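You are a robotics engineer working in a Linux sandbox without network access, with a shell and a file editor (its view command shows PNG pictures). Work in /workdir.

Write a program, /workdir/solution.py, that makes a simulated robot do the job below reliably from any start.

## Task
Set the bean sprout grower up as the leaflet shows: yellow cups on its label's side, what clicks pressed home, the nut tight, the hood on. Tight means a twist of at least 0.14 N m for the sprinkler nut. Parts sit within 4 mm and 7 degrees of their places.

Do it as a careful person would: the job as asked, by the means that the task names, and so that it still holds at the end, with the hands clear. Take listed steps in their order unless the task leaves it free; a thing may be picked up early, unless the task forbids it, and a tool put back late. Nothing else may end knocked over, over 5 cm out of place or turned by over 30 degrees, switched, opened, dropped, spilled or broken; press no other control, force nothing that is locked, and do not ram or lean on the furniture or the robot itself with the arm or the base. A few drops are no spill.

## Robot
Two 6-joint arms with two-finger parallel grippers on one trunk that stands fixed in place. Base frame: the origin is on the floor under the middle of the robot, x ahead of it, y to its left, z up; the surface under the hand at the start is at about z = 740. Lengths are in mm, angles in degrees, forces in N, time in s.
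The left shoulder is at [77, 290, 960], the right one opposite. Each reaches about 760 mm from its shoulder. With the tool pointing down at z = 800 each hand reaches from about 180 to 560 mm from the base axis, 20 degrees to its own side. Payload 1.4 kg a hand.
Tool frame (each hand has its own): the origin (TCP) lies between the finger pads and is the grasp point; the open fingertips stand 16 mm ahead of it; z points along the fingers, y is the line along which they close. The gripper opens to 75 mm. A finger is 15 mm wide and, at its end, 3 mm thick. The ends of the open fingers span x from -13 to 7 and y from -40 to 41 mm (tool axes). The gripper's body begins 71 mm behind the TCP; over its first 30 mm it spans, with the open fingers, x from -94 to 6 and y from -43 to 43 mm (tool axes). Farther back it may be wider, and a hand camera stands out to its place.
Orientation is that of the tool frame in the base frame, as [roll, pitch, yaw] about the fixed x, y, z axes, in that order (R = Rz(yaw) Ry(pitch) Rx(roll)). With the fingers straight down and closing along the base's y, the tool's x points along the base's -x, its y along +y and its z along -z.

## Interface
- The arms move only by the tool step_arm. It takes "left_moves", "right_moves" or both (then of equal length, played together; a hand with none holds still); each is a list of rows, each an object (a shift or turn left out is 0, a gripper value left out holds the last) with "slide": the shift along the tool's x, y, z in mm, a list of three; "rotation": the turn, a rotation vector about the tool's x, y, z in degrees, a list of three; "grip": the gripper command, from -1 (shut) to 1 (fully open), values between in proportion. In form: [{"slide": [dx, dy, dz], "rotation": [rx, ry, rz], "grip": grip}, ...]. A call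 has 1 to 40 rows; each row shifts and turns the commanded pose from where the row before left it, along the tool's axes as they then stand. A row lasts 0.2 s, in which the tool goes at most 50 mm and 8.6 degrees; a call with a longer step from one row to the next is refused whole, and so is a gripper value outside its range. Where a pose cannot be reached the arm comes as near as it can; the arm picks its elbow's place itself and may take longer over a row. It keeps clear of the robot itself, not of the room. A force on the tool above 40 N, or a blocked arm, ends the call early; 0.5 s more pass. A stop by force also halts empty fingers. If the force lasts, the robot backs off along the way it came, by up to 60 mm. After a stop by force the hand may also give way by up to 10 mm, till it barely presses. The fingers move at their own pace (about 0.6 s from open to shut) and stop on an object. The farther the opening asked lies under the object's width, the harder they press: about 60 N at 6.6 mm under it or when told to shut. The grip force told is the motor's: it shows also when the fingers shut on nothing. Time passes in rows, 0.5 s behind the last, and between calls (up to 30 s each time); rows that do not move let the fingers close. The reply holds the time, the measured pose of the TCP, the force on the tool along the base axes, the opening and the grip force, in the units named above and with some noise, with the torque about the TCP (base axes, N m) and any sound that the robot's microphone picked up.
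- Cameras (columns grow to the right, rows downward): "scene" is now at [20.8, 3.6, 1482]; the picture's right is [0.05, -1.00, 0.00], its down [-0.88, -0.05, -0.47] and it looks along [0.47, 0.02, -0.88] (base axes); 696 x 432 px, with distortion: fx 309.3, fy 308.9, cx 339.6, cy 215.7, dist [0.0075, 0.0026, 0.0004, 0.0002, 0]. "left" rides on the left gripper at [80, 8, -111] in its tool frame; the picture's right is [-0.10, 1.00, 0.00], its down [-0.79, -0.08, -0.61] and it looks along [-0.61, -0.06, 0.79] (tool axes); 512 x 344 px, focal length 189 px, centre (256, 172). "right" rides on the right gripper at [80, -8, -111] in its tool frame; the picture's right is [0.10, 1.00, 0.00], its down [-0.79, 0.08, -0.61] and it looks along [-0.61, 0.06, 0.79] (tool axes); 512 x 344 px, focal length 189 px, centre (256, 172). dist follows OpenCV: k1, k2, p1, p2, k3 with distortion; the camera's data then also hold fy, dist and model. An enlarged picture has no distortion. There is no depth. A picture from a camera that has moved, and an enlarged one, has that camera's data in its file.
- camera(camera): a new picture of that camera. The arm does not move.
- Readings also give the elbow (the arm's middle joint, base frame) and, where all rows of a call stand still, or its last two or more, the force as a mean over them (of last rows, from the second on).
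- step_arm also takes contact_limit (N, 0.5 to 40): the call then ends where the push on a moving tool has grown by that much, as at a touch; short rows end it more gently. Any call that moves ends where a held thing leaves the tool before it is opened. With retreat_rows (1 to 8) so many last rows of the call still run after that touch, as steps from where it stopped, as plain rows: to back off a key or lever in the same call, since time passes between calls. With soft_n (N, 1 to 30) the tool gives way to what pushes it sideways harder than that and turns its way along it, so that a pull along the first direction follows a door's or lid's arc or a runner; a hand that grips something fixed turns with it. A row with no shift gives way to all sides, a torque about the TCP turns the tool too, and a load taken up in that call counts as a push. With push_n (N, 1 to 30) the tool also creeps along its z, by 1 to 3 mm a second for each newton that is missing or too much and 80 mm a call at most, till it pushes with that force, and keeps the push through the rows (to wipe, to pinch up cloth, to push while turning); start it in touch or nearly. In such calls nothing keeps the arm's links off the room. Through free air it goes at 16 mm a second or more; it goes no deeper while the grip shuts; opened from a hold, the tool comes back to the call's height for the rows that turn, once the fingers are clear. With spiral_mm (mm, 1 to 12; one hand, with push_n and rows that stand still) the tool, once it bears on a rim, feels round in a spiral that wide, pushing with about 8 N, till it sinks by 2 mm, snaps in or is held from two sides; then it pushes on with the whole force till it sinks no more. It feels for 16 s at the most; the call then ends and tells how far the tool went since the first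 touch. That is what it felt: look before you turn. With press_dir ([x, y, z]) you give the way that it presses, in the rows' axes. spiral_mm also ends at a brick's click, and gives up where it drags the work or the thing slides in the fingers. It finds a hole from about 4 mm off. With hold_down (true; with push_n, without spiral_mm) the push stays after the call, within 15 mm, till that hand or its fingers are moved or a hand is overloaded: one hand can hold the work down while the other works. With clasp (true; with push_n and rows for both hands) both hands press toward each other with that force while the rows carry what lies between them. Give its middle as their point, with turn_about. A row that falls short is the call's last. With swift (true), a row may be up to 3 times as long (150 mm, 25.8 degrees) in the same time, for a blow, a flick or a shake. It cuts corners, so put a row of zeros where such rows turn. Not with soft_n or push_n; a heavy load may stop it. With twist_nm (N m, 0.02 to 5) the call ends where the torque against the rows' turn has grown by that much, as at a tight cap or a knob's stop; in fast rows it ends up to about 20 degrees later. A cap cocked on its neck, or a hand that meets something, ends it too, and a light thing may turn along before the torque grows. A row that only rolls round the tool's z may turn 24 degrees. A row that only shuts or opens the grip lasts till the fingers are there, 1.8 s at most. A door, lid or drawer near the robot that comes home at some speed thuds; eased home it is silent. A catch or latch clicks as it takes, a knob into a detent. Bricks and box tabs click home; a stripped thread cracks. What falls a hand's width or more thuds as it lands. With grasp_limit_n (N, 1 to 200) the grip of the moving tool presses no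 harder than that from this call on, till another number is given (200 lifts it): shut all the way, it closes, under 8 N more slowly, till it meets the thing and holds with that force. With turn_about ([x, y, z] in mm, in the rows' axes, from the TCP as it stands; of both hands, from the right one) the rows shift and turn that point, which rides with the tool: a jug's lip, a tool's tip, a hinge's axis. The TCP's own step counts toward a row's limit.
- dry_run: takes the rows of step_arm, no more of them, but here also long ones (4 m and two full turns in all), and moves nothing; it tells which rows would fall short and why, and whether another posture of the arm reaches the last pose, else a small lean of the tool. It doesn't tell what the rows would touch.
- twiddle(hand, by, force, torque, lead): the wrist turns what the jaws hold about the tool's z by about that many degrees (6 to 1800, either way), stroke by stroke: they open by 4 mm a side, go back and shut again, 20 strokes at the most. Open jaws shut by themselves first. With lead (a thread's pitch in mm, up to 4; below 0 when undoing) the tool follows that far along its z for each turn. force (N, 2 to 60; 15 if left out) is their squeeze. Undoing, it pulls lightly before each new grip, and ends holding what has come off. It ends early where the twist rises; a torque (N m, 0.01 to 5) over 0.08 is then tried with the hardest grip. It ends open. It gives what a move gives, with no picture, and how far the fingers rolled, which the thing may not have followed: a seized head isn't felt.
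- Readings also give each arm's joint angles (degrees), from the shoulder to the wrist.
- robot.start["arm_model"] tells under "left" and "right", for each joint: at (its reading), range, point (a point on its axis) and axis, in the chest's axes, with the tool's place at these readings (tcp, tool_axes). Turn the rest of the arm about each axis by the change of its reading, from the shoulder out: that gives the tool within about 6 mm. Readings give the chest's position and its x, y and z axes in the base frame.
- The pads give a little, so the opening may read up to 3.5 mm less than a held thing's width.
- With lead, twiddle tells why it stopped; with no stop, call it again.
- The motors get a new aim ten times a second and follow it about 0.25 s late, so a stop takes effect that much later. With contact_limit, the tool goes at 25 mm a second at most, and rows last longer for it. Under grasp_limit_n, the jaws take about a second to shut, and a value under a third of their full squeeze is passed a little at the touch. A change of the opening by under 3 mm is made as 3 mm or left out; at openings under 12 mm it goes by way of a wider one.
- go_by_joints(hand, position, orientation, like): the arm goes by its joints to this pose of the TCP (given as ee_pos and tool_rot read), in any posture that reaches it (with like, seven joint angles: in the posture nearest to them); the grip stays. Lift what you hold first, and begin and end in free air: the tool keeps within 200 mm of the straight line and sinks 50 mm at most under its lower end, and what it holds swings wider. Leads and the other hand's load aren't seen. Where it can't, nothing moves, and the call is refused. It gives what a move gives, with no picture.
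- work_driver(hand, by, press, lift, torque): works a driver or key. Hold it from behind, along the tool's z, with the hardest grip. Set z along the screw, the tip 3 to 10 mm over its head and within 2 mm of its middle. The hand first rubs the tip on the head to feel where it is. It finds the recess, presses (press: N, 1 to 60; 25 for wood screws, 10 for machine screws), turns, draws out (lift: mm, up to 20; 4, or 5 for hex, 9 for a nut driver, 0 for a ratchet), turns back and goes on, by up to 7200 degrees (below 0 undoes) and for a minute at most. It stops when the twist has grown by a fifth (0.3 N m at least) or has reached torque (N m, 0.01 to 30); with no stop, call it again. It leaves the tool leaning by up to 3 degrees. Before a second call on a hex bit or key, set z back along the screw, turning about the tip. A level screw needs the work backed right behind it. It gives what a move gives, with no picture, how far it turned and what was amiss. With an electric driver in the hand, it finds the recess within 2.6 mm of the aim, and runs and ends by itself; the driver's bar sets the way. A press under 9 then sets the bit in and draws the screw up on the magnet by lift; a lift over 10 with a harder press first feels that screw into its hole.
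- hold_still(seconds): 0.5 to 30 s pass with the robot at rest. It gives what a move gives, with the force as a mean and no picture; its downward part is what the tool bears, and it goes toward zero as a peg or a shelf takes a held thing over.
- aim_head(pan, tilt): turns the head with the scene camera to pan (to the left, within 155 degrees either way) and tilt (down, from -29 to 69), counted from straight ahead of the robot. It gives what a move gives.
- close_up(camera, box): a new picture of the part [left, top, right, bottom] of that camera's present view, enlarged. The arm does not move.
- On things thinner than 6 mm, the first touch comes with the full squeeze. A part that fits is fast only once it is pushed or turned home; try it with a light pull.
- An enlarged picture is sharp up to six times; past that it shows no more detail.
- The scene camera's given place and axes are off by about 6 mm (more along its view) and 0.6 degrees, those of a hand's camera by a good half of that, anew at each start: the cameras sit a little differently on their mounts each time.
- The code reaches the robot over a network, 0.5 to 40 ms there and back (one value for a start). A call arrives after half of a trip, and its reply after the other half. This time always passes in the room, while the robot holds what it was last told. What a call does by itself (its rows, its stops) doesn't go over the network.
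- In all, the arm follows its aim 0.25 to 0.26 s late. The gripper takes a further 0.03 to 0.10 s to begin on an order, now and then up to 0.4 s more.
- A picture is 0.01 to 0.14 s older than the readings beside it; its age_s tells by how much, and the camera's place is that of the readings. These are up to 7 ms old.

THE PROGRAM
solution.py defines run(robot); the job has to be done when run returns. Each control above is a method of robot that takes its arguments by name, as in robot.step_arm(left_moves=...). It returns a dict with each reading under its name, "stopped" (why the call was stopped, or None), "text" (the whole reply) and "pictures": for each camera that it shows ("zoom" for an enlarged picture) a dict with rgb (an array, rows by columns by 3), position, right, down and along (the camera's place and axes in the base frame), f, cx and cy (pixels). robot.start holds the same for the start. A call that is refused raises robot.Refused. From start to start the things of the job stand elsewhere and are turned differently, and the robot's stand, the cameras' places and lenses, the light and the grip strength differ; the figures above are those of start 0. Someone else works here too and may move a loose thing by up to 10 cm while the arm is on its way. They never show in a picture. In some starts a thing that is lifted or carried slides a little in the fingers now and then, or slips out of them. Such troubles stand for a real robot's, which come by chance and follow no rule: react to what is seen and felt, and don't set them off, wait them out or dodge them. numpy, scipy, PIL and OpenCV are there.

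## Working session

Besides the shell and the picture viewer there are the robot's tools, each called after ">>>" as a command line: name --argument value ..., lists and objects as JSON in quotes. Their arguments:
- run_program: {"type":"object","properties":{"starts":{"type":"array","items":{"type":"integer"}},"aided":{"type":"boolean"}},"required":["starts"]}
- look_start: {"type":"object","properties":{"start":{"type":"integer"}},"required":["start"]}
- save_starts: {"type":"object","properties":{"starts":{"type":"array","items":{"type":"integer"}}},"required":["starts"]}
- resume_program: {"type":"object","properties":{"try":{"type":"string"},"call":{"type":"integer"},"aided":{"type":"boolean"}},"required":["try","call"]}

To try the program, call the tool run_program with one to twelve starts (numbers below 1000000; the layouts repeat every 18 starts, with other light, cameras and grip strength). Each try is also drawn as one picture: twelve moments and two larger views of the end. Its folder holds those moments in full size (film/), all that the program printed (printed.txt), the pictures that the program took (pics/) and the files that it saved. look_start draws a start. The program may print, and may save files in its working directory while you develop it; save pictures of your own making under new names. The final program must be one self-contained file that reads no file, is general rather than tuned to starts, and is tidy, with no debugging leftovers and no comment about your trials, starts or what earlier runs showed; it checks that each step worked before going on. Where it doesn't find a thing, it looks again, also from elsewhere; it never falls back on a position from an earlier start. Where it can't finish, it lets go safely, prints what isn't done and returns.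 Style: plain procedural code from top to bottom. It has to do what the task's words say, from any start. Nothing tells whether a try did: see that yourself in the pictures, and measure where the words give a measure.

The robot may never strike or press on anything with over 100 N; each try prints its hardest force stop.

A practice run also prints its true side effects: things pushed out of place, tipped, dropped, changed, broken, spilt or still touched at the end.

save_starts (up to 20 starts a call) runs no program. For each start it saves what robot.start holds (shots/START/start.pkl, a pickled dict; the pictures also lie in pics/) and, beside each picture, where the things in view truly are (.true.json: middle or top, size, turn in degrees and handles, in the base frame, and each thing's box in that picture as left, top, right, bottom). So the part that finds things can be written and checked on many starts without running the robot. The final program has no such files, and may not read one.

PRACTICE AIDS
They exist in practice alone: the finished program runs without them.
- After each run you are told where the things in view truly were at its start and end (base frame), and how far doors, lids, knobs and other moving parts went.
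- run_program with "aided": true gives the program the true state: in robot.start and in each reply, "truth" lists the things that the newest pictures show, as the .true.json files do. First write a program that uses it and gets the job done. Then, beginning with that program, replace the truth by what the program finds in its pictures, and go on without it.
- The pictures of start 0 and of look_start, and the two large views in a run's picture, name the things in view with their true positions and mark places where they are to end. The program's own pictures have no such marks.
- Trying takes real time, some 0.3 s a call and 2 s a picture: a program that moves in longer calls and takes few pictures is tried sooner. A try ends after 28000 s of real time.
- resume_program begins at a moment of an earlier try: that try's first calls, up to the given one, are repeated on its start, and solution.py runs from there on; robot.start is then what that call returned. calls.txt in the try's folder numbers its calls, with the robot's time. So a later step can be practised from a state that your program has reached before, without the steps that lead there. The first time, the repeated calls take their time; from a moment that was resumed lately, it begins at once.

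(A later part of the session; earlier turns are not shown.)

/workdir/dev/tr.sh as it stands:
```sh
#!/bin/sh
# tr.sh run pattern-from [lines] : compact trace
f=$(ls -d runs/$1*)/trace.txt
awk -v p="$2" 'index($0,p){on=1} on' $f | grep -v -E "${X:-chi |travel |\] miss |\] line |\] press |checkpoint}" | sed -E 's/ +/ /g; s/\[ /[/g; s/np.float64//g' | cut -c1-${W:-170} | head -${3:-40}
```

>>> run_program --starts '[20,21,22,24,26,28,30,31,32,33,34,35]'

```text
start 20: the program ran to its end; ended at 1651 s after 861 calls; force stops 0; side effects: sprout hood is still touched; picture: runs/040_start20/film.png
truly, at the start (base frame, mm): cup deck middle [430.0, 275.0, 764.0], turned -90.0 degrees; soybean cup middle [248.0, 512.0, 767.0], turned 109.0 degrees; bean weight middle [190.0, 109.0, 762.0], turned -10.0 degrees; soybean cup middle [290.0, -107.0, 776.0], turned -90.0 degrees; bean weight middle [207.0, -115.0, 764.0], turned 30.0 degrees; mung bean cup middle [255.0, -200.0, 776.0], turned -90.0 degrees; bean weight middle [206.0, 38.0, 764.0], turned -160.0 degrees; mung bean cup middle [255.0, 238.0, 776.0], turned 104.0 degrees; bean weight middle [255.0, -26.0, 764.0], turned -90.0 degrees; sprinkler cross middle [255.0, -305.0, 762.0], turned -90.0 degrees; smoked hood middle [430.0, -172.0, 813.0], turned -90.0 degrees; drain cap middle [378.0, -436.0, 751.0], turned 41.0 degrees; water pump middle [276.0, 320.0, 764.0], turned -8.0 degrees; riser pipe middle [400.0, 412.0, 802.0], turned -90.0 degrees; sprinkler nut middle [447.0, -303.0, 756.0], turned 75.0 degrees; grey sprouter board middle [370.0, 50.0, 754.0], turned -90.0 degrees
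truly, at the end (base frame, mm): cup deck middle [429.0, 50.0, 804.0], turned -90.0 degrees; soybean cup middle [388.0, 89.0, 809.0], turned 6.0 degrees; bean weight middle [391.0, 9.0, 837.0], turned 30.0 degrees; soybean cup middle [390.0, 9.0, 809.0], turned -95.0 degrees; bean weight middle [470.0, 9.0, 837.0], turned -87.0 degrees; mung bean cup middle [469.0, 9.0, 809.0], turned -146.0 degrees; bean weight middle [389.0, 88.0, 837.0], turned -156.0 degrees; mung bean cup middle [470.0, 89.0, 809.0], turned 146.0 degrees; bean weight middle [471.0, 88.0, 837.0], turned -112.0 degrees; sprinkler cross middle [431.0, 49.0, 862.0], turned -87.0 degrees; smoked hood middle [423.0, 42.0, 864.0], turned -90.0 degrees; water pump middle [430.0, 50.0, 770.0], turned -90.0 degrees; riser pipe middle [430.0, 50.0, 829.0], turned 136.0 degrees; sprinkler nut middle [430.0, 50.0, 875.0], turned -122.0 degrees; sprouter tank middle [430.0, 50.0, 774.0], turned -90.0 degrees; grey sprouter board middle [370.0, 50.0, 754.0], turned -90.0 degrees
near right weight: no hand can take the weight
dev time limit

start 21: the program ran to its end; ended at 1651 s after 735 calls; force stops 0; side effects: sprout weight1 is still touched; picture: runs/040_start21/film.png
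truly, at the start (base frame, mm): cup deck middle [430.0, 225.0, 764.0], turned -90.0 degrees; soybean cup middle [302.0, 496.0, 767.0], turned 22.0 degrees; bean weight middle [211.0, 149.0, 764.0], turned 101.0 degrees; soybean cup middle [255.0, -160.0, 776.0], turned -90.0 degrees; bean weight middle [255.0, 78.0, 764.0], turned -90.0 degrees; mung bean cup middle [255.0, -250.0, 776.0], turned -90.0 degrees; bean weight middle [255.0, 1.0, 764.0], turned -90.0 degrees; mung bean cup middle [336.0, 402.0, 776.0], turned -180.0 degrees; bean weight middle [191.0, -84.0, 762.0], turned -148.0 degrees; sprinkler cross middle [255.0, -355.0, 762.0], turned -90.0 degrees; smoked hood middle [430.0, -222.0, 813.0], turned -90.0 degrees; drain cap middle [487.0, -431.0, 751.0], turned 179.0 degrees; water pump middle [510.0, 381.0, 764.0], turned -134.0 degrees; riser pipe middle [400.0, 362.0, 802.0], turned -90.0 degrees; sprinkler nut middle [335.0, -420.0, 751.0], turned 1.0 degrees; grey sprouter board middle [370.0, 0.0, 754.0], turned -90.0 degrees
truly, at the end (base frame, mm): cup deck middle [430.0, -1.0, 804.0], turned -90.0 degrees; soybean cup middle [389.0, 39.0, 809.0], turned -59.0 degrees; bean weight middle [211.0, 149.0, 764.0], turned 101.0 degrees; soybean cup middle [389.0, -41.0, 809.0], turned -118.0 degrees; bean weight middle [254.0, 79.0, 784.0], turned -90.0 degrees; mung bean cup middle [470.0, 38.0, 809.0], turned -110.0 degrees; bean weight middle [255.0, 1.0, 764.0], turned -90.0 degrees; mung bean cup middle [468.0, -41.0, 809.0], turned 151.0 degrees; bean weight middle [190.0, -84.0, 762.0], turned -148.0 degrees; sprinkler cross middle [255.0, -355.0, 762.0], turned -90.0 degrees; smoked hood middle [430.0, -222.0, 813.0], turned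 -90.0 degrees; water pump middle [430.0, 0.0, 770.0], turned -180.0 degrees; riser pipe middle [430.0, 0.0, 829.0], turned -140.0 degrees; sprinkler nut middle [335.0, -420.0, 751.0], turned 1.0 degrees; grey sprouter board middle [370.0, 0.0, 754.0], turned -90.0 degrees; sprouter tank middle [430.0, 0.0, 774.0], turned -90.0 degrees
drain cap: the cap is not where it was
far left cup: the left arm was stopped: stopped in row 8 (left hand): the held thing left the tool; the commanded pose is now the measured one
far left cup: the green cup is not where it was
far left cup: the green cup is not where it was
far left cup: the green cup is not where it was
far right cup: the green cup is not where it was
dev time limit

start 22: the program ran to its end; ended at 1207 s after 685 calls; force stops 0; side effects: none; picture: runs/040_start22/film.png
truly, at the start (base frame, mm): cup deck middle [430.0, 325.0, 764.0], turned -90.0 degrees; soybean cup middle [268.0, 502.0, 776.0], turned -44.0 degrees; bean weight middle [201.0, 245.0, 764.0], turned -75.0 degrees; soybean cup middle [255.0, -60.0, 776.0], turned -90.0 degrees; bean weight middle [227.0, 176.0, 764.0], turned -111.0 degrees; mung bean cup middle [290.0, -145.0, 776.0], turned 174.0 degrees; bean weight middle [255.0, 101.0, 764.0], turned -90.0 degrees; mung bean cup middle [255.0, 340.0, 776.0], turned -90.0 degrees; bean weight middle [288.0, 25.0, 764.0], turned -4.0 degrees; sprinkler cross middle [255.0, -255.0, 762.0], turned -90.0 degrees; smoked hood middle [430.0, -122.0, 813.0], turned -90.0 degrees; drain cap middle [441.0, -296.0, 759.0], turned 102.0 degrees; water pump middle [575.0, 385.0, 755.0], turned 75.0 degrees; riser pipe middle [400.0, 462.0, 802.0], turned -90.0 degrees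; sprinkler nut middle [509.0, -304.0, 756.0], turned 88.0 degrees; grey sprouter board middle [370.0, 100.0, 754.0], turned -90.0 degrees
truly, at the end (base frame, mm): cup deck middle [429.0, 100.0, 804.0], turned -90.0 degrees; soybean cup middle [390.0, 140.0, 809.0], turned -124.0 degrees; bean weight middle [390.0, 59.0, 837.0], turned 133.0 degrees; soybean cup middle [390.0, 59.0, 809.0], turned -95.0 degrees; bean weight middle [390.0, 140.0, 837.0], turned -51.0 degrees; mung bean cup middle [468.0, 60.0, 809.0], turned -60.0 degrees; bean weight middle [468.0, 61.0, 837.0], turned -49.0 degrees; mung bean cup middle [468.0, 141.0, 809.0], turned -129.0 degrees; bean weight middle [469.0, 140.0, 837.0], turned 37.0 degrees; sprinkler cross middle [430.0, 100.0, 862.0], turned -88.0 degrees; smoked hood middle [429.0, 101.0, 849.0], turned -90.0 degrees; drain cap middle [430.0, 52.0, 765.0], turned 87.0 degrees; riser pipe middle [430.0, 100.0, 829.0], turned 129.0 degrees; sprinkler nut middle [430.0, 100.0, 875.0], turned -57.0 degrees; blue shorts middle [570.0, 641.0, 777.0], its own corners (two of the hem, then the upper outer ends) [[559.0, 596.0, 745.0], [689.0, 605.0, 745.0], [688.0, 709.0, 750.0], [540.0, 735.0, 746.0]], the middle of its top edge [645.0, 662.0, 745.0], 18% lying open

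start 24: the program ran to its end; ended at 1651 s after 990 calls; force stops 0; side effects: sprout hood is still touched; picture: runs/040_start24/film.png
truly, at the start (base frame, mm): cup deck middle [552.0, 195.0, 764.0], turned -95.0 degrees; soybean cup middle [432.0, 363.0, 776.0], turned 115.0 degrees; bean weight middle [375.0, 152.0, 764.0], turned 31.0 degrees; soybean cup middle [405.0, -160.0, 776.0], turned -90.0 degrees; bean weight middle [379.0, 74.0, 764.0], turned -141.0 degrees; mung bean cup middle [405.0, -250.0, 776.0], turned -90.0 degrees; bean weight middle [405.0, 1.0, 764.0], turned -90.0 degrees; mung bean cup middle [405.0, 240.0, 776.0], turned -90.0 degrees; bean weight middle [404.0, -90.0, 764.0], turned -168.0 degrees; sprinkler cross middle [405.0, -355.0, 762.0], turned -90.0 degrees; smoked hood middle [580.0, -222.0, 813.0], turned -90.0 degrees; drain cap middle [662.0, -402.0, 759.0], turned -57.0 degrees; water pump middle [661.0, 387.0, 764.0], turned -128.0 degrees; riser pipe middle [550.0, 362.0, 802.0], turned -90.0 degrees; sprinkler nut middle [561.0, -405.0, 756.0], turned -29.0 degrees
truly, at the end (base frame, mm): cup deck middle [581.0, 2.0, 805.0], turned -90.0 degrees; soybean cup middle [540.0, 43.0, 810.0], turned 82.0 degrees; bean weight middle [539.0, 44.0, 838.0], turned 22.0 degrees; soybean cup middle [541.0, -37.0, 812.0], turned -80.0 degrees; bean weight middle [540.0, -36.0, 839.0], turned 176.0 degrees; mung bean cup middle [622.0, -37.0, 811.0], turned -77.0 degrees; bean weight middle [619.0, 43.0, 838.0], turned -82.0 degrees; mung bean cup middle [620.0, 42.0, 810.0], turned -159.0 degrees; bean weight middle [623.0, -35.0, 839.0], turned 159.0 degrees; sprinkler cross middle [580.0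, 9.0, 863.0], turned -178.0 degrees; smoked hood middle [590.0, -78.0, 956.0], turned -94.0 degrees; water pump middle [581.0, 0.0, 770.0], turned -180.0 degrees; riser pipe middle [581.0, 5.0, 830.0], turned 21.0 degrees; sprinkler nut middle [580.0, 10.0, 876.0], turned 17.0 degrees; sprouter tank middle [581.0, 0.0, 774.0], turned -90.0 degrees; grey sprouter board middle [521.0, 0.0, 754.0], turned -90.0 degrees
far right weight: the weight is not between the fingers
far right weight: the weight is not between the fingers
hood: the hood is not seen over the tank
dev time limit

start 26: the program ran to its end; ended at 1664 s after 819 calls; force stops 0; side effects: none; picture: runs/040_start26/film.png
truly, at the start (base frame, mm): cup deck middle [430.0, 225.0, 764.0], turned -90.0 degrees; soybean cup middle [286.0, 468.0, 767.0], turned 56.0 degrees; bean weight middle [244.0, 168.0, 764.0], turned 8.0 degrees; soybean cup middle [288.0, -171.0, 776.0], turned -87.0 degrees; bean weight middle [208.0, 77.0, 764.0], turned -12.0 degrees; mung bean cup middle [255.0, -250.0, 776.0], turned -90.0 degrees; bean weight middle [291.0, -3.0, 764.0], turned -113.0 degrees; mung bean cup middle [255.0, 240.0, 776.0], turned -90.0 degrees; bean weight middle [215.0, -45.0, 764.0], turned -89.0 degrees; sprinkler cross middle [255.0, -355.0, 762.0], turned -90.0 degrees; smoked hood middle [430.0, -222.0, 813.0], turned -90.0 degrees; drain cap middle [356.0, -356.0, 759.0], turned -52.0 degrees; water pump middle [392.0, 426.0, 760.0], turned 22.0 degrees; riser pipe middle [400.0, 362.0, 802.0], turned -90.0 degrees; sprinkler nut middle [446.0, -377.0, 756.0], turned -57.0 degrees; grey sprouter board middle [370.0, 0.0, 754.0], turned -90.0 degrees
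truly, at the end (base frame, mm): cup deck middle [432.0, -1.0, 804.0], turned -90.0 degrees; soybean cup middle [393.0, 40.0, 809.0], turned -21.0 degrees; bean weight middle [470.0, -40.0, 837.0], turned 39.0 degrees; soybean cup middle [392.0, -42.0, 809.0], turned 176.0 degrees; bean weight middle [393.0, -42.0, 837.0], turned -102.0 degrees; mung bean cup middle [471.0, -40.0, 809.0], turned -77.0 degrees; bean weight middle [473.0, 40.0, 837.0], turned -138.0 degrees; mung bean cup middle [472.0, 39.0, 809.0], turned -97.0 degrees; bean weight middle [394.0, 41.0, 837.0], turned -161.0 degrees; sprinkler cross middle [436.0, -2.0, 862.0], turned 120.0 degrees; smoked hood middle [430.0, -222.0, 813.0], turned -90.0 degrees; drain cap middle [430.0, -48.0, 765.0], turned 60.0 degrees; water pump middle [430.0, 0.0, 770.0], turned 0.0 degrees; riser pipe middle [433.0, 0.0, 829.0], turned -24.0 degrees; sprinkler nut middle [437.0, -1.0, 881.0], turned -176.0 degrees; blue shorts middle [569.0, 542.0, 777.0], its own corners (two of the hem, then the upper outer ends) [[559.0, 496.0, 745.0], [689.0, 505.0, 745.0], [687.0, 610.0, 750.0], [539.0, 635.0, 746.0]], the middle of its top edge [645.0, 562.0, 745.0], 18% lying open
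deck: the deck is not where it was
nut: the riser has come out of the pump
nut: the riser has come out of the pump
nut: the riser has come out of the pump
nut: the riser has come out of the pump
nut: the riser has come out of the pump
nut: no nut is found
nut: no nut is found
nut: no nut is found
dev time limit

start 28: the program ran to its end; ended at 1658 s after 918 calls; force stops 0; side effects: sprout nut is still touched; picture: runs/040_start28/film.png
truly, at the start (base frame, mm): cup deck middle [530.0, 225.0, 764.0], turned -90.0 degrees; soybean cup middle [334.0, 343.0, 776.0], turned -81.0 degrees; bean weight middle [289.0, 89.0, 762.0], turned 115.0 degrees; soybean cup middle [355.0, -160.0, 776.0], turned -90.0 degrees; bean weight middle [375.0, 85.0, 764.0], turned -145.0 degrees; mung bean cup middle [355.0, -250.0, 776.0], turned -90.0 degrees; bean weight middle [340.0, -4.0, 764.0], turned -171.0 degrees; mung bean cup middle [360.0, 219.0, 776.0], turned 20.0 degrees; bean weight middle [378.0, -84.0, 764.0], turned -85.0 degrees; sprinkler cross middle [355.0, -355.0, 762.0], turned -90.0 degrees; smoked hood middle [530.0, -222.0, 813.0], turned -90.0 degrees; drain cap middle [440.0, -404.0, 759.0], turned 111.0 degrees; water pump middle [442.0, 433.0, 759.0], turned 70.0 degrees; riser pipe middle [500.0, 362.0, 802.0], turned -90.0 degrees; sprinkler nut middle [606.0, -394.0, 756.0], turned 27.0 degrees; grey sprouter board middle [470.0, 0.0, 754.0], turned -90.0 degrees
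truly, at the end (base frame, mm): cup deck middle [529.0, -1.0, 804.0], turned -89.0 degrees; soybean cup middle [488.0, 40.0, 809.0], turned -117.0 degrees; bean weight middle [491.0, -43.0, 837.0], turned -16.0 degrees; soybean cup middle [490.0, -42.0, 809.0], turned -80.0 degrees; bean weight middle [567.0, 40.0, 837.0], turned -135.0 degrees; mung bean cup middle [571.0, -41.0, 809.0], turned -120.0 degrees; bean weight middle [489.0, 39.0, 837.0], turned -154.0 degrees; mung bean cup middle [567.0, 41.0, 809.0], turned -32.0 degrees; bean weight middle [570.0, -40.0, 837.0], turned -89.0 degrees; sprinkler cross middle [530.0, -2.0, 862.0], turned 154.0 degrees; smoked hood middle [530.0, -222.0, 813.0], turned -90.0 degrees; drain cap middle [529.0, -48.0, 765.0], turned 98.0 degrees; water pump middle [528.0, 0.0, 770.0], turned 0.0 degrees; riser pipe middle [529.0, -1.0, 828.0], turned 92.0 degrees; sprinkler nut middle [530.0, -3.0, 881.0], turned 41.0 degrees; sprouter tank middle [528.0, 0.0, 774.0], turned -89.0 degrees
near right weight: the weight does not sit right
nut: the right hand does not see the tank
nut: the riser has come out of the pump
dev time limit

start 30: the program ran to its end; ended at 1662 s after 758 calls; force stops 0; side effects: none; picture: runs/040_start30/film.png
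truly, at the start (base frame, mm): cup deck middle [480.0, 175.0, 764.0], turned -90.0 degrees; soybean cup middle [380.0, 320.0, 776.0], turned -64.0 degrees; bean weight middle [344.0, 108.0, 764.0], turned -91.0 degrees; soybean cup middle [305.0, -210.0, 776.0], turned -90.0 degrees; bean weight middle [242.0, 28.0, 762.0], turned 164.0 degrees; mung bean cup middle [305.0, -300.0, 776.0], turned -90.0 degrees; bean weight middle [315.0, -47.0, 764.0], turned 96.0 degrees; mung bean cup middle [294.0, 202.0, 776.0], turned -81.0 degrees; bean weight middle [279.0, -115.0, 764.0], turned -96.0 degrees; sprinkler cross middle [305.0, -405.0, 762.0], turned -90.0 degrees; smoked hood middle [480.0, -272.0, 813.0], turned -90.0 degrees; drain cap middle [403.0, -426.0, 759.0], turned 158.0 degrees; water pump middle [604.0, 309.0, 760.0], turned 173.0 degrees; riser pipe middle [450.0, 312.0, 802.0], turned -90.0 degrees; sprinkler nut middle [522.0, -423.0, 756.0], turned 162.0 degrees; grey sprouter board middle [420.0, -50.0, 754.0], turned -90.0 degrees
truly, at the end (base frame, mm): cup deck middle [479.0, -51.0, 804.0], turned -90.0 degrees; soybean cup middle [440.0, -10.0, 809.0], turned -99.0 degrees; bean weight middle [439.0, -11.0, 837.0], turned -101.0 degrees; soybean cup middle [440.0, -92.0, 809.0], turned -89.0 degrees; bean weight middle [439.0, -94.0, 837.0], turned -68.0 degrees; mung bean cup middle [519.0, -10.0, 809.0], turned -95.0 degrees; bean weight middle [520.0, -10.0, 837.0], turned 87.0 degrees; mung bean cup middle [520.0, -90.0, 809.0], turned -178.0 degrees; bean weight middle [521.0, -90.0, 837.0], turned -122.0 degrees; sprinkler cross middle [305.0, -405.0, 762.0], turned -90.0 degrees; smoked hood middle [480.0, -272.0, 813.0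], turned -90.0 degrees; drain cap middle [480.0, -98.0, 765.0], turned 136.0 degrees; water pump middle [480.0, -50.0, 770.0], turned 180.0 degrees; riser pipe middle [480.0, -50.0, 829.0], turned -135.0 degrees; sprinkler nut middle [522.0, -423.0, 756.0], turned 162.0 degrees; blue shorts middle [620.0, 491.0, 777.0], its own corners (two of the hem, then the upper outer ends) [[609.0, 446.0, 745.0], [739.0, 455.0, 745.0], [738.0, 559.0, 750.0], [590.0, 585.0, 746.0]], the middle of its top edge [695.0, 512.0, 745.0], 18% lying open
near right weight: the weight does not sit right
near right weight: no weight is found
near right weight: no hand can take the weight
near right weight: no hand can take the weight
near right weight: the weight is not where it was
near right weight: no weight is found
dev time limit

start 31: the program ran to its end; ended at 1541 s after 878 calls; force stops 0; side effects: none; picture: runs/040_start31/film.png
truly, at the start (base frame, mm): cup deck middle [430.0, 225.0, 764.0], turned -90.0 degrees; soybean cup middle [311.0, 369.0, 776.0], turned -49.0 degrees; bean weight middle [255.0, 155.0, 764.0], turned -90.0 degrees; soybean cup middle [255.0, -160.0, 776.0], turned -90.0 degrees; bean weight middle [299.0, 61.0, 764.0], turned 170.0 degrees; mung bean cup middle [255.0, -250.0, 776.0], turned -90.0 degrees; bean weight middle [213.0, -8.0, 764.0], turned -80.0 degrees; mung bean cup middle [305.0, 225.0, 776.0], turned -87.0 degrees; bean weight middle [292.0, -79.0, 764.0], turned -40.0 degrees; sprinkler cross middle [255.0, -355.0, 762.0], turned -90.0 degrees; smoked hood middle [430.0, -222.0, 813.0], turned -90.0 degrees; drain cap middle [348.0, -391.0, 759.0], turned 5.0 degrees; water pump middle [598.0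, 379.0, 755.0], turned 88.0 degrees; riser pipe middle [400.0, 362.0, 802.0], turned -90.0 degrees; sprinkler nut middle [476.0, -421.0, 750.0], turned -122.0 degrees; grey sprouter board middle [370.0, 0.0, 754.0], turned -90.0 degrees
truly, at the end (base frame, mm): cup deck middle [430.0, 0.0, 804.0], turned -90.0 degrees; soybean cup middle [390.0, 40.0, 809.0], turned -112.0 degrees; bean weight middle [390.0, 39.0, 837.0], turned -56.0 degrees; soybean cup middle [390.0, -39.0, 809.0], turned -103.0 degrees; bean weight middle [470.0, 40.0, 837.0], turned 178.0 degrees; mung bean cup middle [472.0, -41.0, 809.0], turned -146.0 degrees; bean weight middle [390.0, -40.0, 837.0], turned -87.0 degrees; mung bean cup middle [471.0, 40.0, 809.0], turned -56.0 degrees; bean weight middle [472.0, -42.0, 837.0], turned -51.0 degrees; sprinkler cross middle [432.0, 1.0, 862.0], turned 180.0 degrees; smoked hood middle [432.0, 0.0, 849.0], turned -90.0 degrees; drain cap middle [431.0, -48.0, 765.0], turned -6.0 degrees; water pump middle [431.0, 0.0, 770.0], turned 90.0 degrees; riser pipe middle [431.0, 0.0, 829.0], turned 20.0 degrees; sprinkler nut middle [431.0, 0.0, 875.0], turned -26.0 degrees; blue shorts middle [570.0, 541.0, 777.0], its own corners (two of the hem, then the upper outer ends) [[559.0, 496.0, 745.0], [689.0, 505.0, 745.0], [688.0, 609.0, 750.0], [540.0, 635.0, 746.0]], the middle of its top edge [645.0, 562.0, 745.0], 18% lying open
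far right weight: the weight is not between the fingers
hood: the right arm fell short
hood: the hood is not seen over the tank

start 32: the program ran to its end; ended at 1428 s after 772 calls; force stops 0; side effects: none; picture: runs/040_start32/film.png
truly, at the start (base frame, mm): cup deck middle [480.0, 175.0, 764.0], turned -90.0 degrees; soybean cup middle [373.0, 439.0, 767.0], turned -174.0 degrees; bean weight middle [344.0, 113.0, 764.0], turned -41.0 degrees; soybean cup middle [305.0, -210.0, 776.0], turned -90.0 degrees; bean weight middle [348.0, 37.0, 764.0], turned -11.0 degrees; mung bean cup middle [305.0, -300.0, 776.0], turned -90.0 degrees; bean weight middle [279.0, -37.0, 764.0], turned 128.0 degrees; mung bean cup middle [305.0, 190.0, 776.0], turned -90.0 degrees; bean weight middle [277.0, -126.0, 764.0], turned -27.0 degrees; sprinkler cross middle [305.0, -405.0, 762.0], turned -90.0 degrees; smoked hood middle [480.0, -272.0, 813.0], turned -90.0 degrees; drain cap middle [502.0, -438.0, 759.0], turned 109.0 degrees; water pump middle [603.0, 321.0, 761.0], turned -22.0 degrees; riser pipe middle [450.0, 312.0, 802.0], turned -90.0 degrees; sprinkler nut middle [556.0, -458.0, 756.0], turned 45.0 degrees; grey sprouter board middle [420.0, -50.0, 754.0], turned -90.0 degrees
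truly, at the end (base frame, mm): cup deck middle [480.0, -49.0, 804.0], turned -90.0 degrees; soybean cup middle [438.0, -8.0, 809.0], turned 130.0 degrees; bean weight middle [519.0, -10.0, 837.0], turned -34.0 degrees; soybean cup middle [441.0, -88.0, 809.0], turned -75.0 degrees; bean weight middle [438.0, -9.0, 837.0], turned 1.0 degrees; mung bean cup middle [519.0, -9.0, 809.0], turned -101.0 degrees; bean weight middle [442.0, -88.0, 837.0], turned 98.0 degrees; mung bean cup middle [519.0, -88.0, 809.0], turned 160.0 degrees; bean weight middle [520.0, -87.0, 837.0], turned -53.0 degrees; sprinkler cross middle [481.0, -50.0, 862.0], turned 93.0 degrees; smoked hood middle [479.0, -52.0, 849.0], turned -90.0 degrees; water pump middle [480.0, -50.0, 770.0], turned 1.0 degrees; riser pipe middle [480.0, -50.0, 829.0], turned -35.0 degrees; sprinkler nut middle [480.0, -50.0, 875.0], turned 49.0 degrees

start 33: the program ran to its end; ended at 797 s after 436 calls; force stops 0; side effects: none; picture: runs/040_start33/film.png
truly, at the start (base frame, mm): cup deck middle [530.0, 175.0, 764.0], turned -90.0 degrees; soybean cup middle [348.0, 258.0, 776.0], turned 114.0 degrees; bean weight middle [328.0, 137.0, 764.0], turned 99.0 degrees; soybean cup middle [366.0, -183.0, 776.0], turned -93.0 degrees; bean weight middle [355.0, 28.0, 764.0], turned -90.0 degrees; mung bean cup middle [355.0, -300.0, 776.0], turned -90.0 degrees; bean weight middle [291.0, -51.0, 762.0], turned 157.0 degrees; mung bean cup middle [439.0, 318.0, 776.0], turned -3.0 degrees; bean weight middle [386.0, -51.0, 764.0], turned -45.0 degrees; sprinkler cross middle [355.0, -405.0, 762.0], turned -90.0 degrees; smoked hood middle [530.0, -272.0, 813.0], turned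 -90.0 degrees; drain cap middle [502.0, -504.0, 750.0], turned 37.0 degrees; water pump middle [420.0, 411.0, 755.0], turned -95.0 degrees; riser pipe middle [500.0, 312.0, 802.0], turned -90.0 degrees; sprinkler nut middle [550.0, -470.0, 751.0], turned 61.0 degrees; grey sprouter board middle [470.0, -50.0, 754.0], turned -90.0 degrees
truly, at the end (base frame, mm): cup deck middle [529.0, -51.0, 804.0], turned -90.0 degrees; soybean cup middle [348.0, 258.0, 776.0], turned 114.0 degrees; bean weight middle [328.0, 137.0, 764.0], turned 99.0 degrees; soybean cup middle [366.0, -183.0, 776.0], turned -93.0 degrees; bean weight middle [355.0, 28.0, 764.0], turned -90.0 degrees; mung bean cup middle [568.0, -12.0, 809.0], turned -69.0 degrees; bean weight middle [290.0, -51.0, 762.0], turned 158.0 degrees; mung bean cup middle [426.0, 276.0, 776.0], turned 0.0 degrees; bean weight middle [386.0, -51.0, 764.0], turned -45.0 degrees; sprinkler cross middle [355.0, -405.0, 762.0], turned -90.0 degrees; smoked hood middle [530.0, -272.0, 813.0], turned -90.0 degrees; drain cap middle [530.0, -98.0, 765.0], turned 29.0 degrees; water pump middle [530.0, -50.0, 770.0], turned -90.0 degrees; riser pipe middle [530.0, -50.0, 829.0], turned -127.0 degrees; sprinkler nut middle [550.0, -470.0, 751.0], turned 62.0 degrees
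far right cup: the green cup is not where it was
far right cup: the green cup is not between the fingers
far right cup: the green cup is not between the fingers
far right cup: the green cup is not between the fingers
far right cup: the green cup is not between the fingers
far right cup: the green cup is not between the fingers
far right cup: the green cup is not between the fingers
far right cup: the green cup is not between the fingers
far right cup: the green cup has slid too far in the fingers
Not done: far right cup, near left cup, near right cup, far left weight, far right weight, near left weight, near right weight, cross, nut, hood

start 34: the program ran to its end; ended at 1656 s after 867 calls; force stops 0; side effects: none; picture: runs/040_start34/film.png
truly, at the start (base frame, mm): cup deck middle [530.0, 275.0, 764.0], turned -90.0 degrees; soybean cup middle [428.0, 451.0, 776.0], turned 107.0 degrees; bean weight middle [292.0, 229.0, 762.0], turned 5.0 degrees; soybean cup middle [375.0, -108.0, 776.0], turned -118.0 degrees; bean weight middle [329.0, 147.0, 764.0], turned 135.0 degrees; mung bean cup middle [355.0, -200.0, 776.0], turned -90.0 degrees; bean weight middle [395.0, 60.0, 764.0], turned 100.0 degrees; mung bean cup middle [396.0, 346.0, 776.0], turned -118.0 degrees; bean weight middle [355.0, -26.0, 764.0], turned -90.0 degrees; sprinkler cross middle [355.0, -305.0, 762.0], turned -90.0 degrees; smoked hood middle [530.0, -172.0, 813.0], turned -90.0 degrees; drain cap middle [571.0, -322.0, 759.0], turned -36.0 degrees; water pump middle [745.0, 306.0, 755.0], turned -147.0 degrees; riser pipe middle [500.0, 412.0, 802.0], turned -90.0 degrees; sprinkler nut middle [524.0, -345.0, 756.0], turned -99.0 degrees; grey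 sprouter board middle [470.0, 50.0, 754.0], turned -90.0 degrees
truly, at the end (base frame, mm): cup deck middle [529.0, 50.0, 804.0], turned -90.0 degrees; soybean cup middle [488.0, 91.0, 809.0], turned 57.0 degrees; bean weight middle [487.0, 9.0, 837.0], turned -148.0 degrees; soybean cup middle [489.0, 9.0, 809.0], turned -101.0 degrees; bean weight middle [572.0, 89.0, 837.0], turned 144.0 degrees; mung bean cup middle [570.0, 9.0, 809.0], turned -35.0 degrees; bean weight middle [488.0, 90.0, 837.0], turned 116.0 degrees; mung bean cup middle [571.0, 90.0, 809.0], turned -99.0 degrees; bean weight middle [571.0, 8.0, 837.0], turned -91.0 degrees; sprinkler cross middle [524.0, 50.0, 862.0], turned -97.0 degrees; smoked hood middle [530.0, -172.0, 813.0], turned -90.0 degrees; drain cap middle [530.0, 2.0, 765.0], turned -48.0 degrees; water pump middle [530.0, 50.0, 770.0], turned -90.0 degrees; riser pipe middle [527.0, 50.0, 829.0], turned -146.0 degrees; sprinkler nut middle [524.0, 50.0, 881.0], turned -106.0 degrees
pump: no hand can take the pump
pump: the pump is not where it was
nut: the nut does not go in
nut: the riser has come out of the pump
nut: no nut is found
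nut: no nut is found
nut: no nut is found
dev time limit

start 35: the program ran to its end; ended at 1650 s after 927 calls; force stops 0; side effects: sprout hood is still touched; picture: runs/040_start35/film.png
truly, at the start (base frame, mm): cup deck middle [530.0, 275.0, 764.0], turned -90.0 degrees; soybean cup middle [338.0, 365.0, 776.0], turned -67.0 degrees; bean weight middle [313.0, 271.0, 764.0], turned -62.0 degrees; soybean cup middle [355.0, -110.0, 776.0], turned -90.0 degrees; bean weight middle [355.0, 128.0, 764.0], turned -90.0 degrees; mung bean cup middle [355.0, -200.0, 776.0], turned -90.0 degrees; bean weight middle [304.0, 2.0, 764.0], turned 14.0 degrees; mung bean cup middle [443.0, 481.0, 772.0], turned 21.0 degrees; bean weight middle [371.0, -34.0, 764.0], turned -87.0 degrees; sprinkler cross middle [355.0, -305.0, 762.0], turned -90.0 degrees; smoked hood middle [530.0, -172.0, 813.0], turned -90.0 degrees; drain cap middle [583.0, -313.0, 759.0], turned -94.0 degrees; water pump middle [737.0, 425.0, 755.0], turned -20.0 degrees; riser pipe middle [500.0, 412.0, 802.0], turned -90.0 degrees; sprinkler nut middle [590.0, -371.0, 751.0], turned -152.0 degrees; grey sprouter board middle [470.0, 50.0, 754.0], turned -90.0 degrees
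truly, at the end (base frame, mm): cup deck middle [531.0, 49.0, 804.0], turned -90.0 degrees; soybean cup middle [490.0, 88.0, 809.0], turned -103.0 degrees; bean weight middle [490.0, 86.0, 837.0], turned -69.0 degrees; soybean cup middle [490.0, 9.0, 809.0], turned -81.0 degrees; bean weight middle [571.0, 88.0, 837.0], turned -87.0 degrees; mung bean cup middle [571.0, 89.0, 809.0], turned -87.0 degrees; bean weight middle [490.0, 9.0, 837.0], turned 34.0 degrees; mung bean cup middle [572.0, 7.0, 809.0], turned -11.0 degrees; bean weight middle [571.0, 6.0, 837.0], turned -90.0 degrees; sprinkler cross middle [531.0, 51.0, 862.0], turned -91.0 degrees; smoked hood middle [529.0, 49.0, 850.0], turned -90.0 degrees; drain cap middle [531.0, 2.0, 765.0], turned -177.0 degrees; riser pipe middle [531.0, 50.0, 829.0], turned 133.0 degrees; sprinkler nut middle [531.0, 50.0, 875.0], turned 33.0 degrees; sprouter tank middle [531.0, 50.0, 774.0], turned -90.0 degrees; grey sprouter board middle [470.0, 50.0, 754.0], turned -90.0 degrees
drain cap: the cap does not sit right
pump: the left arm fell short
pump: the left arm fell short
cross: the cross has slid too far in the fingers
hood: the hood is not seen over the tank
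dev time limit
```

```bash
cd /workdir && for s in 20 21 22 24 26 28 30 31 32 33 34 35; do echo "== $s: $(grep -E 'checkpoint|TROUBLE' runs/040_start$s/trace.txt | sed -E 's/\[([0-9]+) ([0-9]+)s\] checkpoint (.*)/\3@\2/; s/\[([0-9]+) ([0-9]+)s\] TROUBLE.*/T@\2/; s/(far|near) (left|right) /\1\2/; s/far/f/; s/near/n/; s/left/l/; s/right/r/' | tr '\n' ' ')"; done
```

```text
== 20: drain cap@378 pump@421 deck@454 riser@504 flcup@538 frcup@588 nlcup@634 nrcup@692 flweight@738 frweight@784 nlweight@832 T@832 nrweight@1028 cross@1111 nuton@1214 nut@1613 
== 21: T@258 drain cap@604 pump@653 deck@695 riser@769 T@789 T@872 T@996 T@1101 flcup@1268 T@1302 frcup@1471 nlcup@1555 nrcup@1627 
== 22: drain cap@163 pump@206 deck@238 riser@299 flcup@342 frcup@385 nlcup@424 nrcup@473 flweight@536 frweight@573 nlweight@609 nrweight@696 cross@760 nuton@815 nut@1157 hood@1200 
== 24: drain cap@121 pump@170 deck@203 riser@241 flcup@312 frcup@382 nlcup@451 nrcup@556 flweight@606 T@628 T@672 frweight@757 nlweight@803 nrweight@867 cross@963 nuton@1027 nut@1633 T@1649 
== 26: drain cap@100 pump@144 T@149 deck@252 riser@316 flcup@352 frcup@401 nlcup@444 nrcup@498 flweight@535 frweight@586 nlweight@632 nrweight@675 cross@744 nuton@786 T@875 nuton@882 T@942 nuton@949 T@1009 nuton@1017 T@1078 nuton@1085 T@1146 T@1293 T@1428 T@1566 
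== 28: drain cap@122 pump@169 deck@206 riser@287 flcup@330 frcup@425 nlcup@473 nrcup@525 flweight@592 frweight@650 nlweight@695 T@741 nrweight@750 cross@819 T@892 nuton@997 T@1599 nuton@1608 
== 30: drain cap@117 pump@168 deck@205 riser@280 flcup@342 frcup@383 nlcup@436 nrcup@477 flweight@517 frweight@560 nlweight@606 T@657 T@862 T@1083 T@1248 T@1356 T@1582 
== 31: drain cap@114 pump@157 deck@198 riser@254 flcup@298 frcup@382 nlcup@427 nrcup@533 flweight@578 T@600 frweight@673 nlweight@714 nrweight@786 cross@898 nuton@938 nut@1323 T@1352 T@1467 hood@1533 
== 32: drain cap@210 pump@256 deck@287 riser@331 flcup@407 frcup@494 nlcup@552 nrcup@605 flweight@644 frweight@691 nlweight@744 nrweight@788 cross@906 nuton@960 nut@1343 hood@1420 
== 33: drain cap@186 pump@233 deck@284 riser@327 flcup@412 T@425 T@467 T@510 T@551 T@593 T@634 T@680 T@721 T@775 
== 34: drain cap@120 T@133 T@212 pump@303 deck@338 riser@382 flcup@424 frcup@464 nlcup@502 nrcup@574 flweight@617 frweight@686 nlweight@727 nrweight@770 cross@834 T@945 nuton@1031 T@1150 T@1275 T@1409 T@1538 
== 35: T@134 drain cap@144 T@184 T@233 pump@316 deck@349 riser@394 flcup@437 frcup@488 nlcup@531 nrcup@614 flweight@655 frweight@704 nlweight@744 nrweight@782 T@899 cross@1004 nuton@1049 nut@1562 T@1589 
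```

```bash
cd /workdir && X="chi |travel |\] miss |\] press |checkpoint" W=200 dev/tr.sh 040_start26 "===== nut" 75
```

```text
[441 744s] ===== nut
[441 744s] grip left nut lean -35 yaw 0 0 cost inf inf inf
[441 744s] grip right nut lean 20 yaw 324 36 cost 127 101 25
[443 752s] v197 sight 0.88 [-2.34 -0.49 -0.95] [-0.31 0.59 0.38] [3.93 4.07 2.44 1.1 1.09 2.06]
[445 755s] v198 near 0.87 [0.57 0. -0.02] [1.33 -0.49 -7.25]
[450 761s] width 28.7
[452 762s] v199 load 0.89 [0.26 -0. 0.29] [-0.04 -0.28 0.5 ] [0.18 0.05 0.29 0.32 0.23 0.27] 28.7 27.0
[454 769s] v200 load 0.77 [0.01 0.01 -0.05] [-0.04 0.07 -0.09] [0.23 0.06 0.36 0.34 0.32 0.3 ] 28.7 27.1
[455 769s] v201 sight 0.53 [1.09 0.55 -0.56] [0.36 0.27 0.08] [3.57 3.44 2.61 0.54 0.56 0.78]
[457 772s] v202 sight 0.46 [0.55 0.05 1.42] [0.19 0.18 0.36] [2.88 2.77 2.46 0.47 0.49 0.72]
[458 772s] v203 load 0.76 [0.09 0. -0.13] [-0.06 0.09 0. ] [0.21 0.05 0.33 0.36 0.3 0.35] 28.7 26.8
[458 772s] v204 base 0.66 [0.11 -0.12 -0.04] [-0.4 -0.07 -0.26] [0.13 0.12 0.17 0.14 0.16 0.1 ]
[458 772s] line [0.37 2.2 ] gap 2.0
[459 776s] line [0.51 -0.48] gap 1.9
[460 778s] line [0.22 0. ] gap 1.9
[461 779s] lowered [0.02 0.38 0.25] [0.55 0.11 1.22] F [-2.4, -1.7, 1.1] w 28.3
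[462 780s] down [0.81 1.39 0.9 ] [0.1 -0.26 0.45] F [4.4, 3.5, 3.0] w 28.3
[464 783s] eased [0.3 0.92 0.68] [0.16 -0.17 0.45] F [-2.2, -1.3, -1.9] w 28.3
[468 786s] v205 sight 0.52 [-0.82 1.18 0.04] [0.05 0.06 -0.04] [3. 2.91 2.45 0.46 0.48 0.71]
[468 786s] v206 placed 0.82 [-0.3 -0.63 2.06] [-0.46 0.07 0.16]
[468 786s] strokes left 20 43.5 162
[471 798s] v207 sight 0.51 [2.02 1.02 -0.55] [0.1 -0.01 -0.01] [3.14 2.98 2.36 0.48 0.51 0.69]
[473 802s] v208 nut 0.76 [2.28 2.79 -1.74] -0.7565098403698084
[473 802s] v209 cross 0.64 [1.95 2.22 -0.71] -1.0539899057441124
[473 802s] gap 8.53 skew -1.0 {} rel 0
[479 813s] stroke 35 by 154 rate 7.0 twist 0.11 w 28.7 [-6.5, 2.9, 0.3] [0.11 -0.71 0. 1.24 -0.15 -2.08] dz -3.4
[484 822s] v210 nut 0.82 [-1.2 -2.1 -0.59] -11.053479916118764
[484 822s] v211 cross 0.61 [-1.16 -2.07 -0.45] -5.099050023053544
[484 822s] gap 8.40 skew 84.9 {} rel 0
[490 834s] REPLY step_arm None ['heard=pop']
[490 834s] stroke 25 by 143 rate 7.0 twist 0.05 w 26.9 [-6.9, 3.0, -1.9] [-0.05 0.03 -0.31 0.96 -0.35 -2.32] dz 0.3
[500 864s] REPLY step_arm None ['the left tool went since the first touch=[0.5, 0.5, -0.1]']
[507 872s] LAG [-35.58 50.33 52.26 77.17 -21.48 -76.21] [-35.89 58.8 57.03 77.99 -18.15 -76.78] ['t: 872.3'] [-2.0, 2.3, 24.5]
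[509 875s] TROUBLE the riser has come out of the pump
[509 875s] ===== nut
[513 882s] v212 scenetank 0.47 [0.01 -0.05 0.01] [-0.01 0. 0.07]
[513 882s] v213 placed 0.79 [0.47 0.05 1.25] [-0.01 -0.08 -0.5 ]
[515 882s] v214 hood 0.86 [429.76 -221.52 748.99] tilt 0 depth 1.0 raw 0.86 sup 0.81 col 0.95
[517 882s] stock missing [] tank [430, 1, 773] 0; pump [430, 1, 769] 0; cap [430, -48, 764] 0; deck [428, 0, 803] 0; green cup [470, 42, 807] 0; green cup' [469, -40, 807] 0; yellow cup [390, -40, 808
[517 882s] strokes left 20 43.5 162
[519 890s] v215 sight 0.45 [1.5 -0.08 -1.77] [-0.12 0.12 0.69] [2.96 2.94 2.39 0.47 0.49 0.69]
[521 893s] v216 nut 0.83 [1.31 2.05 -0.51] 23.594113778059153
[521 893s] v217 cross 0.52 [2.47 2.16 -0. ] 64.63337644951402
[521 893s] gap 8.24 skew 64.2 {} rel 0
[524 901s] stroke 24 by 142 rate 7.0 twist -0.01 w 27.6 [-5.4, 2.5, -2.3] [0.31 1.15 -0.94 1.26 -0.7 -2.01] dz -3.0
[532 912s] LAG [-35.45 50.16 54.49 75.68 -20.9 -77.42] [-35.47 59.01 59.63 76.52 -17.92 -77.71] ['t: 912.2'] [-2.0, 1.6, 27.2]
[534 931s] REPLY step_arm None ['the left tool went since the first touch=[0.5, 0.4, -0.3]']
[541 939s] LAG [-34.9 48.46 57.71 73.3 -22.21 -77.75] [-34.91 57.35 62.96 74.62 -18.67 -77.55] ['t: 939.3'] [-1.8, 1.2, 26.3]
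[543 942s] TROUBLE the riser has come out of the pump
[543 942s] ===== nut
[547 949s] v218 scenetank 0.54 [0.4 -2.1 -0.45] [0.02 -0. -0.56]
[547 949s] v219 placed 0.80 [-0.2 0.36 -0.12] [-0.23 -0.12 1.05]
[549 949s] v220 hood 0.86 [429.8 -221.55 748.99] tilt 0 depth 1.0 raw 0.86 sup 0.80 col 0.95
[551 949s] stock missing [] tank [432, 3, 774] 0; pump [432, 3, 770] 0; cap [432, -46, 765] 0; deck [430, 2, 803] 0; green cup [471, 44, 808] 0; green cup' [471, -38, 808] 0; yellow cup [392, -39, 808
[551 949s] strokes left 20 42.0 162
[553 957s] v221 sight 0.42 [1.83 0.39 0.63] [0.51 -0.11 -0.11] [2.94 2.93 2.4 0.47 0.48 0.69]
[555 960s] v222 nut 0.76 [3.27 -0.61 -0.51] 100.3897926171562
[555 960s] v223 cross 0.57 [2.01 2.82 0.01] 105.6654262753706
[555 960s] gap 6.88 skew 15.6 {} rel 0
[558 968s] stroke 28 by 148 rate 7.0 twist 0.03 w 28.7 [-5.8, 2.9, -0.5] [0.36 0.83 -0.37 0.79 -0.65 -2.05] dz -0.3
[566 980s] LAG [-35.4 50.45 53.03 77.46 -20.79 -79.08] [-35.36 58.89 58.42 77.48 -17.76 -79.39] ['t: 979.8'] [-2.0, 1.3, 26.6]
[568 998s] REPLY step_arm None ['the left tool went since the first touch=[0.6, -0.6, -0.8]']
[575 1007s] LAG [-34.92 47.25 59.09 72.56 -22.22 -78.73] [-34.91 56.3 64.02 74.25 -18.52 -78.54] ['t: 1007.1'] [0.8, -0.5, 28.8]
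[577 1009s] TROUBLE the riser has come out of the pump
[577 1009s] ===== nut
[581 1017s] v224 scenetank 0.50 [0.27 -2.45 -0.84] [-0. 0.01 -0.31]
[581 1017s] v225 placed 0.85 [0.41 0.09 0.03] [-0.25 0.15 7.15]
[583 1017s] v226 hood 0.86 [429.84 -221.56 749. ] tilt 0 depth 1.0 raw 0.86 sup 0.80 col 0.95
[585 1017s] stock missing [] tank [431, 3, 775] 0; pump [432, 3, 771] 0; cap [431, -45, 765] 0; deck [430, 2, 804] 0; green cup [471, 44, 809] 0; green cup' [471, -38, 809] 0; yellow cup [391, -38, 80
[585 1017s] strokes left 20 43.5 162
[587 1025s] v227 sight 0.44 [-0.44 -0.12 -0.87] [0.47 0.54 -0.79] [2.97 2.94 2.41 0.48 0.5 0.7 ]
[589 1028s] v228 nut 0.81 [1.84 -1.65 0.03] 110.14841037669422
[589 1028s] v229 cross 0.60 [0.97 1.72 0.27] 145.2728055452426
[589 1028s] gap 7.28 skew 55.6 {} rel 0
[592 1037s] stroke 38 by 157 rate 7.0 twist 0.00 w 29.0 [-6.3, 2.4, 0.5] [0.54 1.68 -1.4 1.54 -0.91 -2.28] dz 0.7
```

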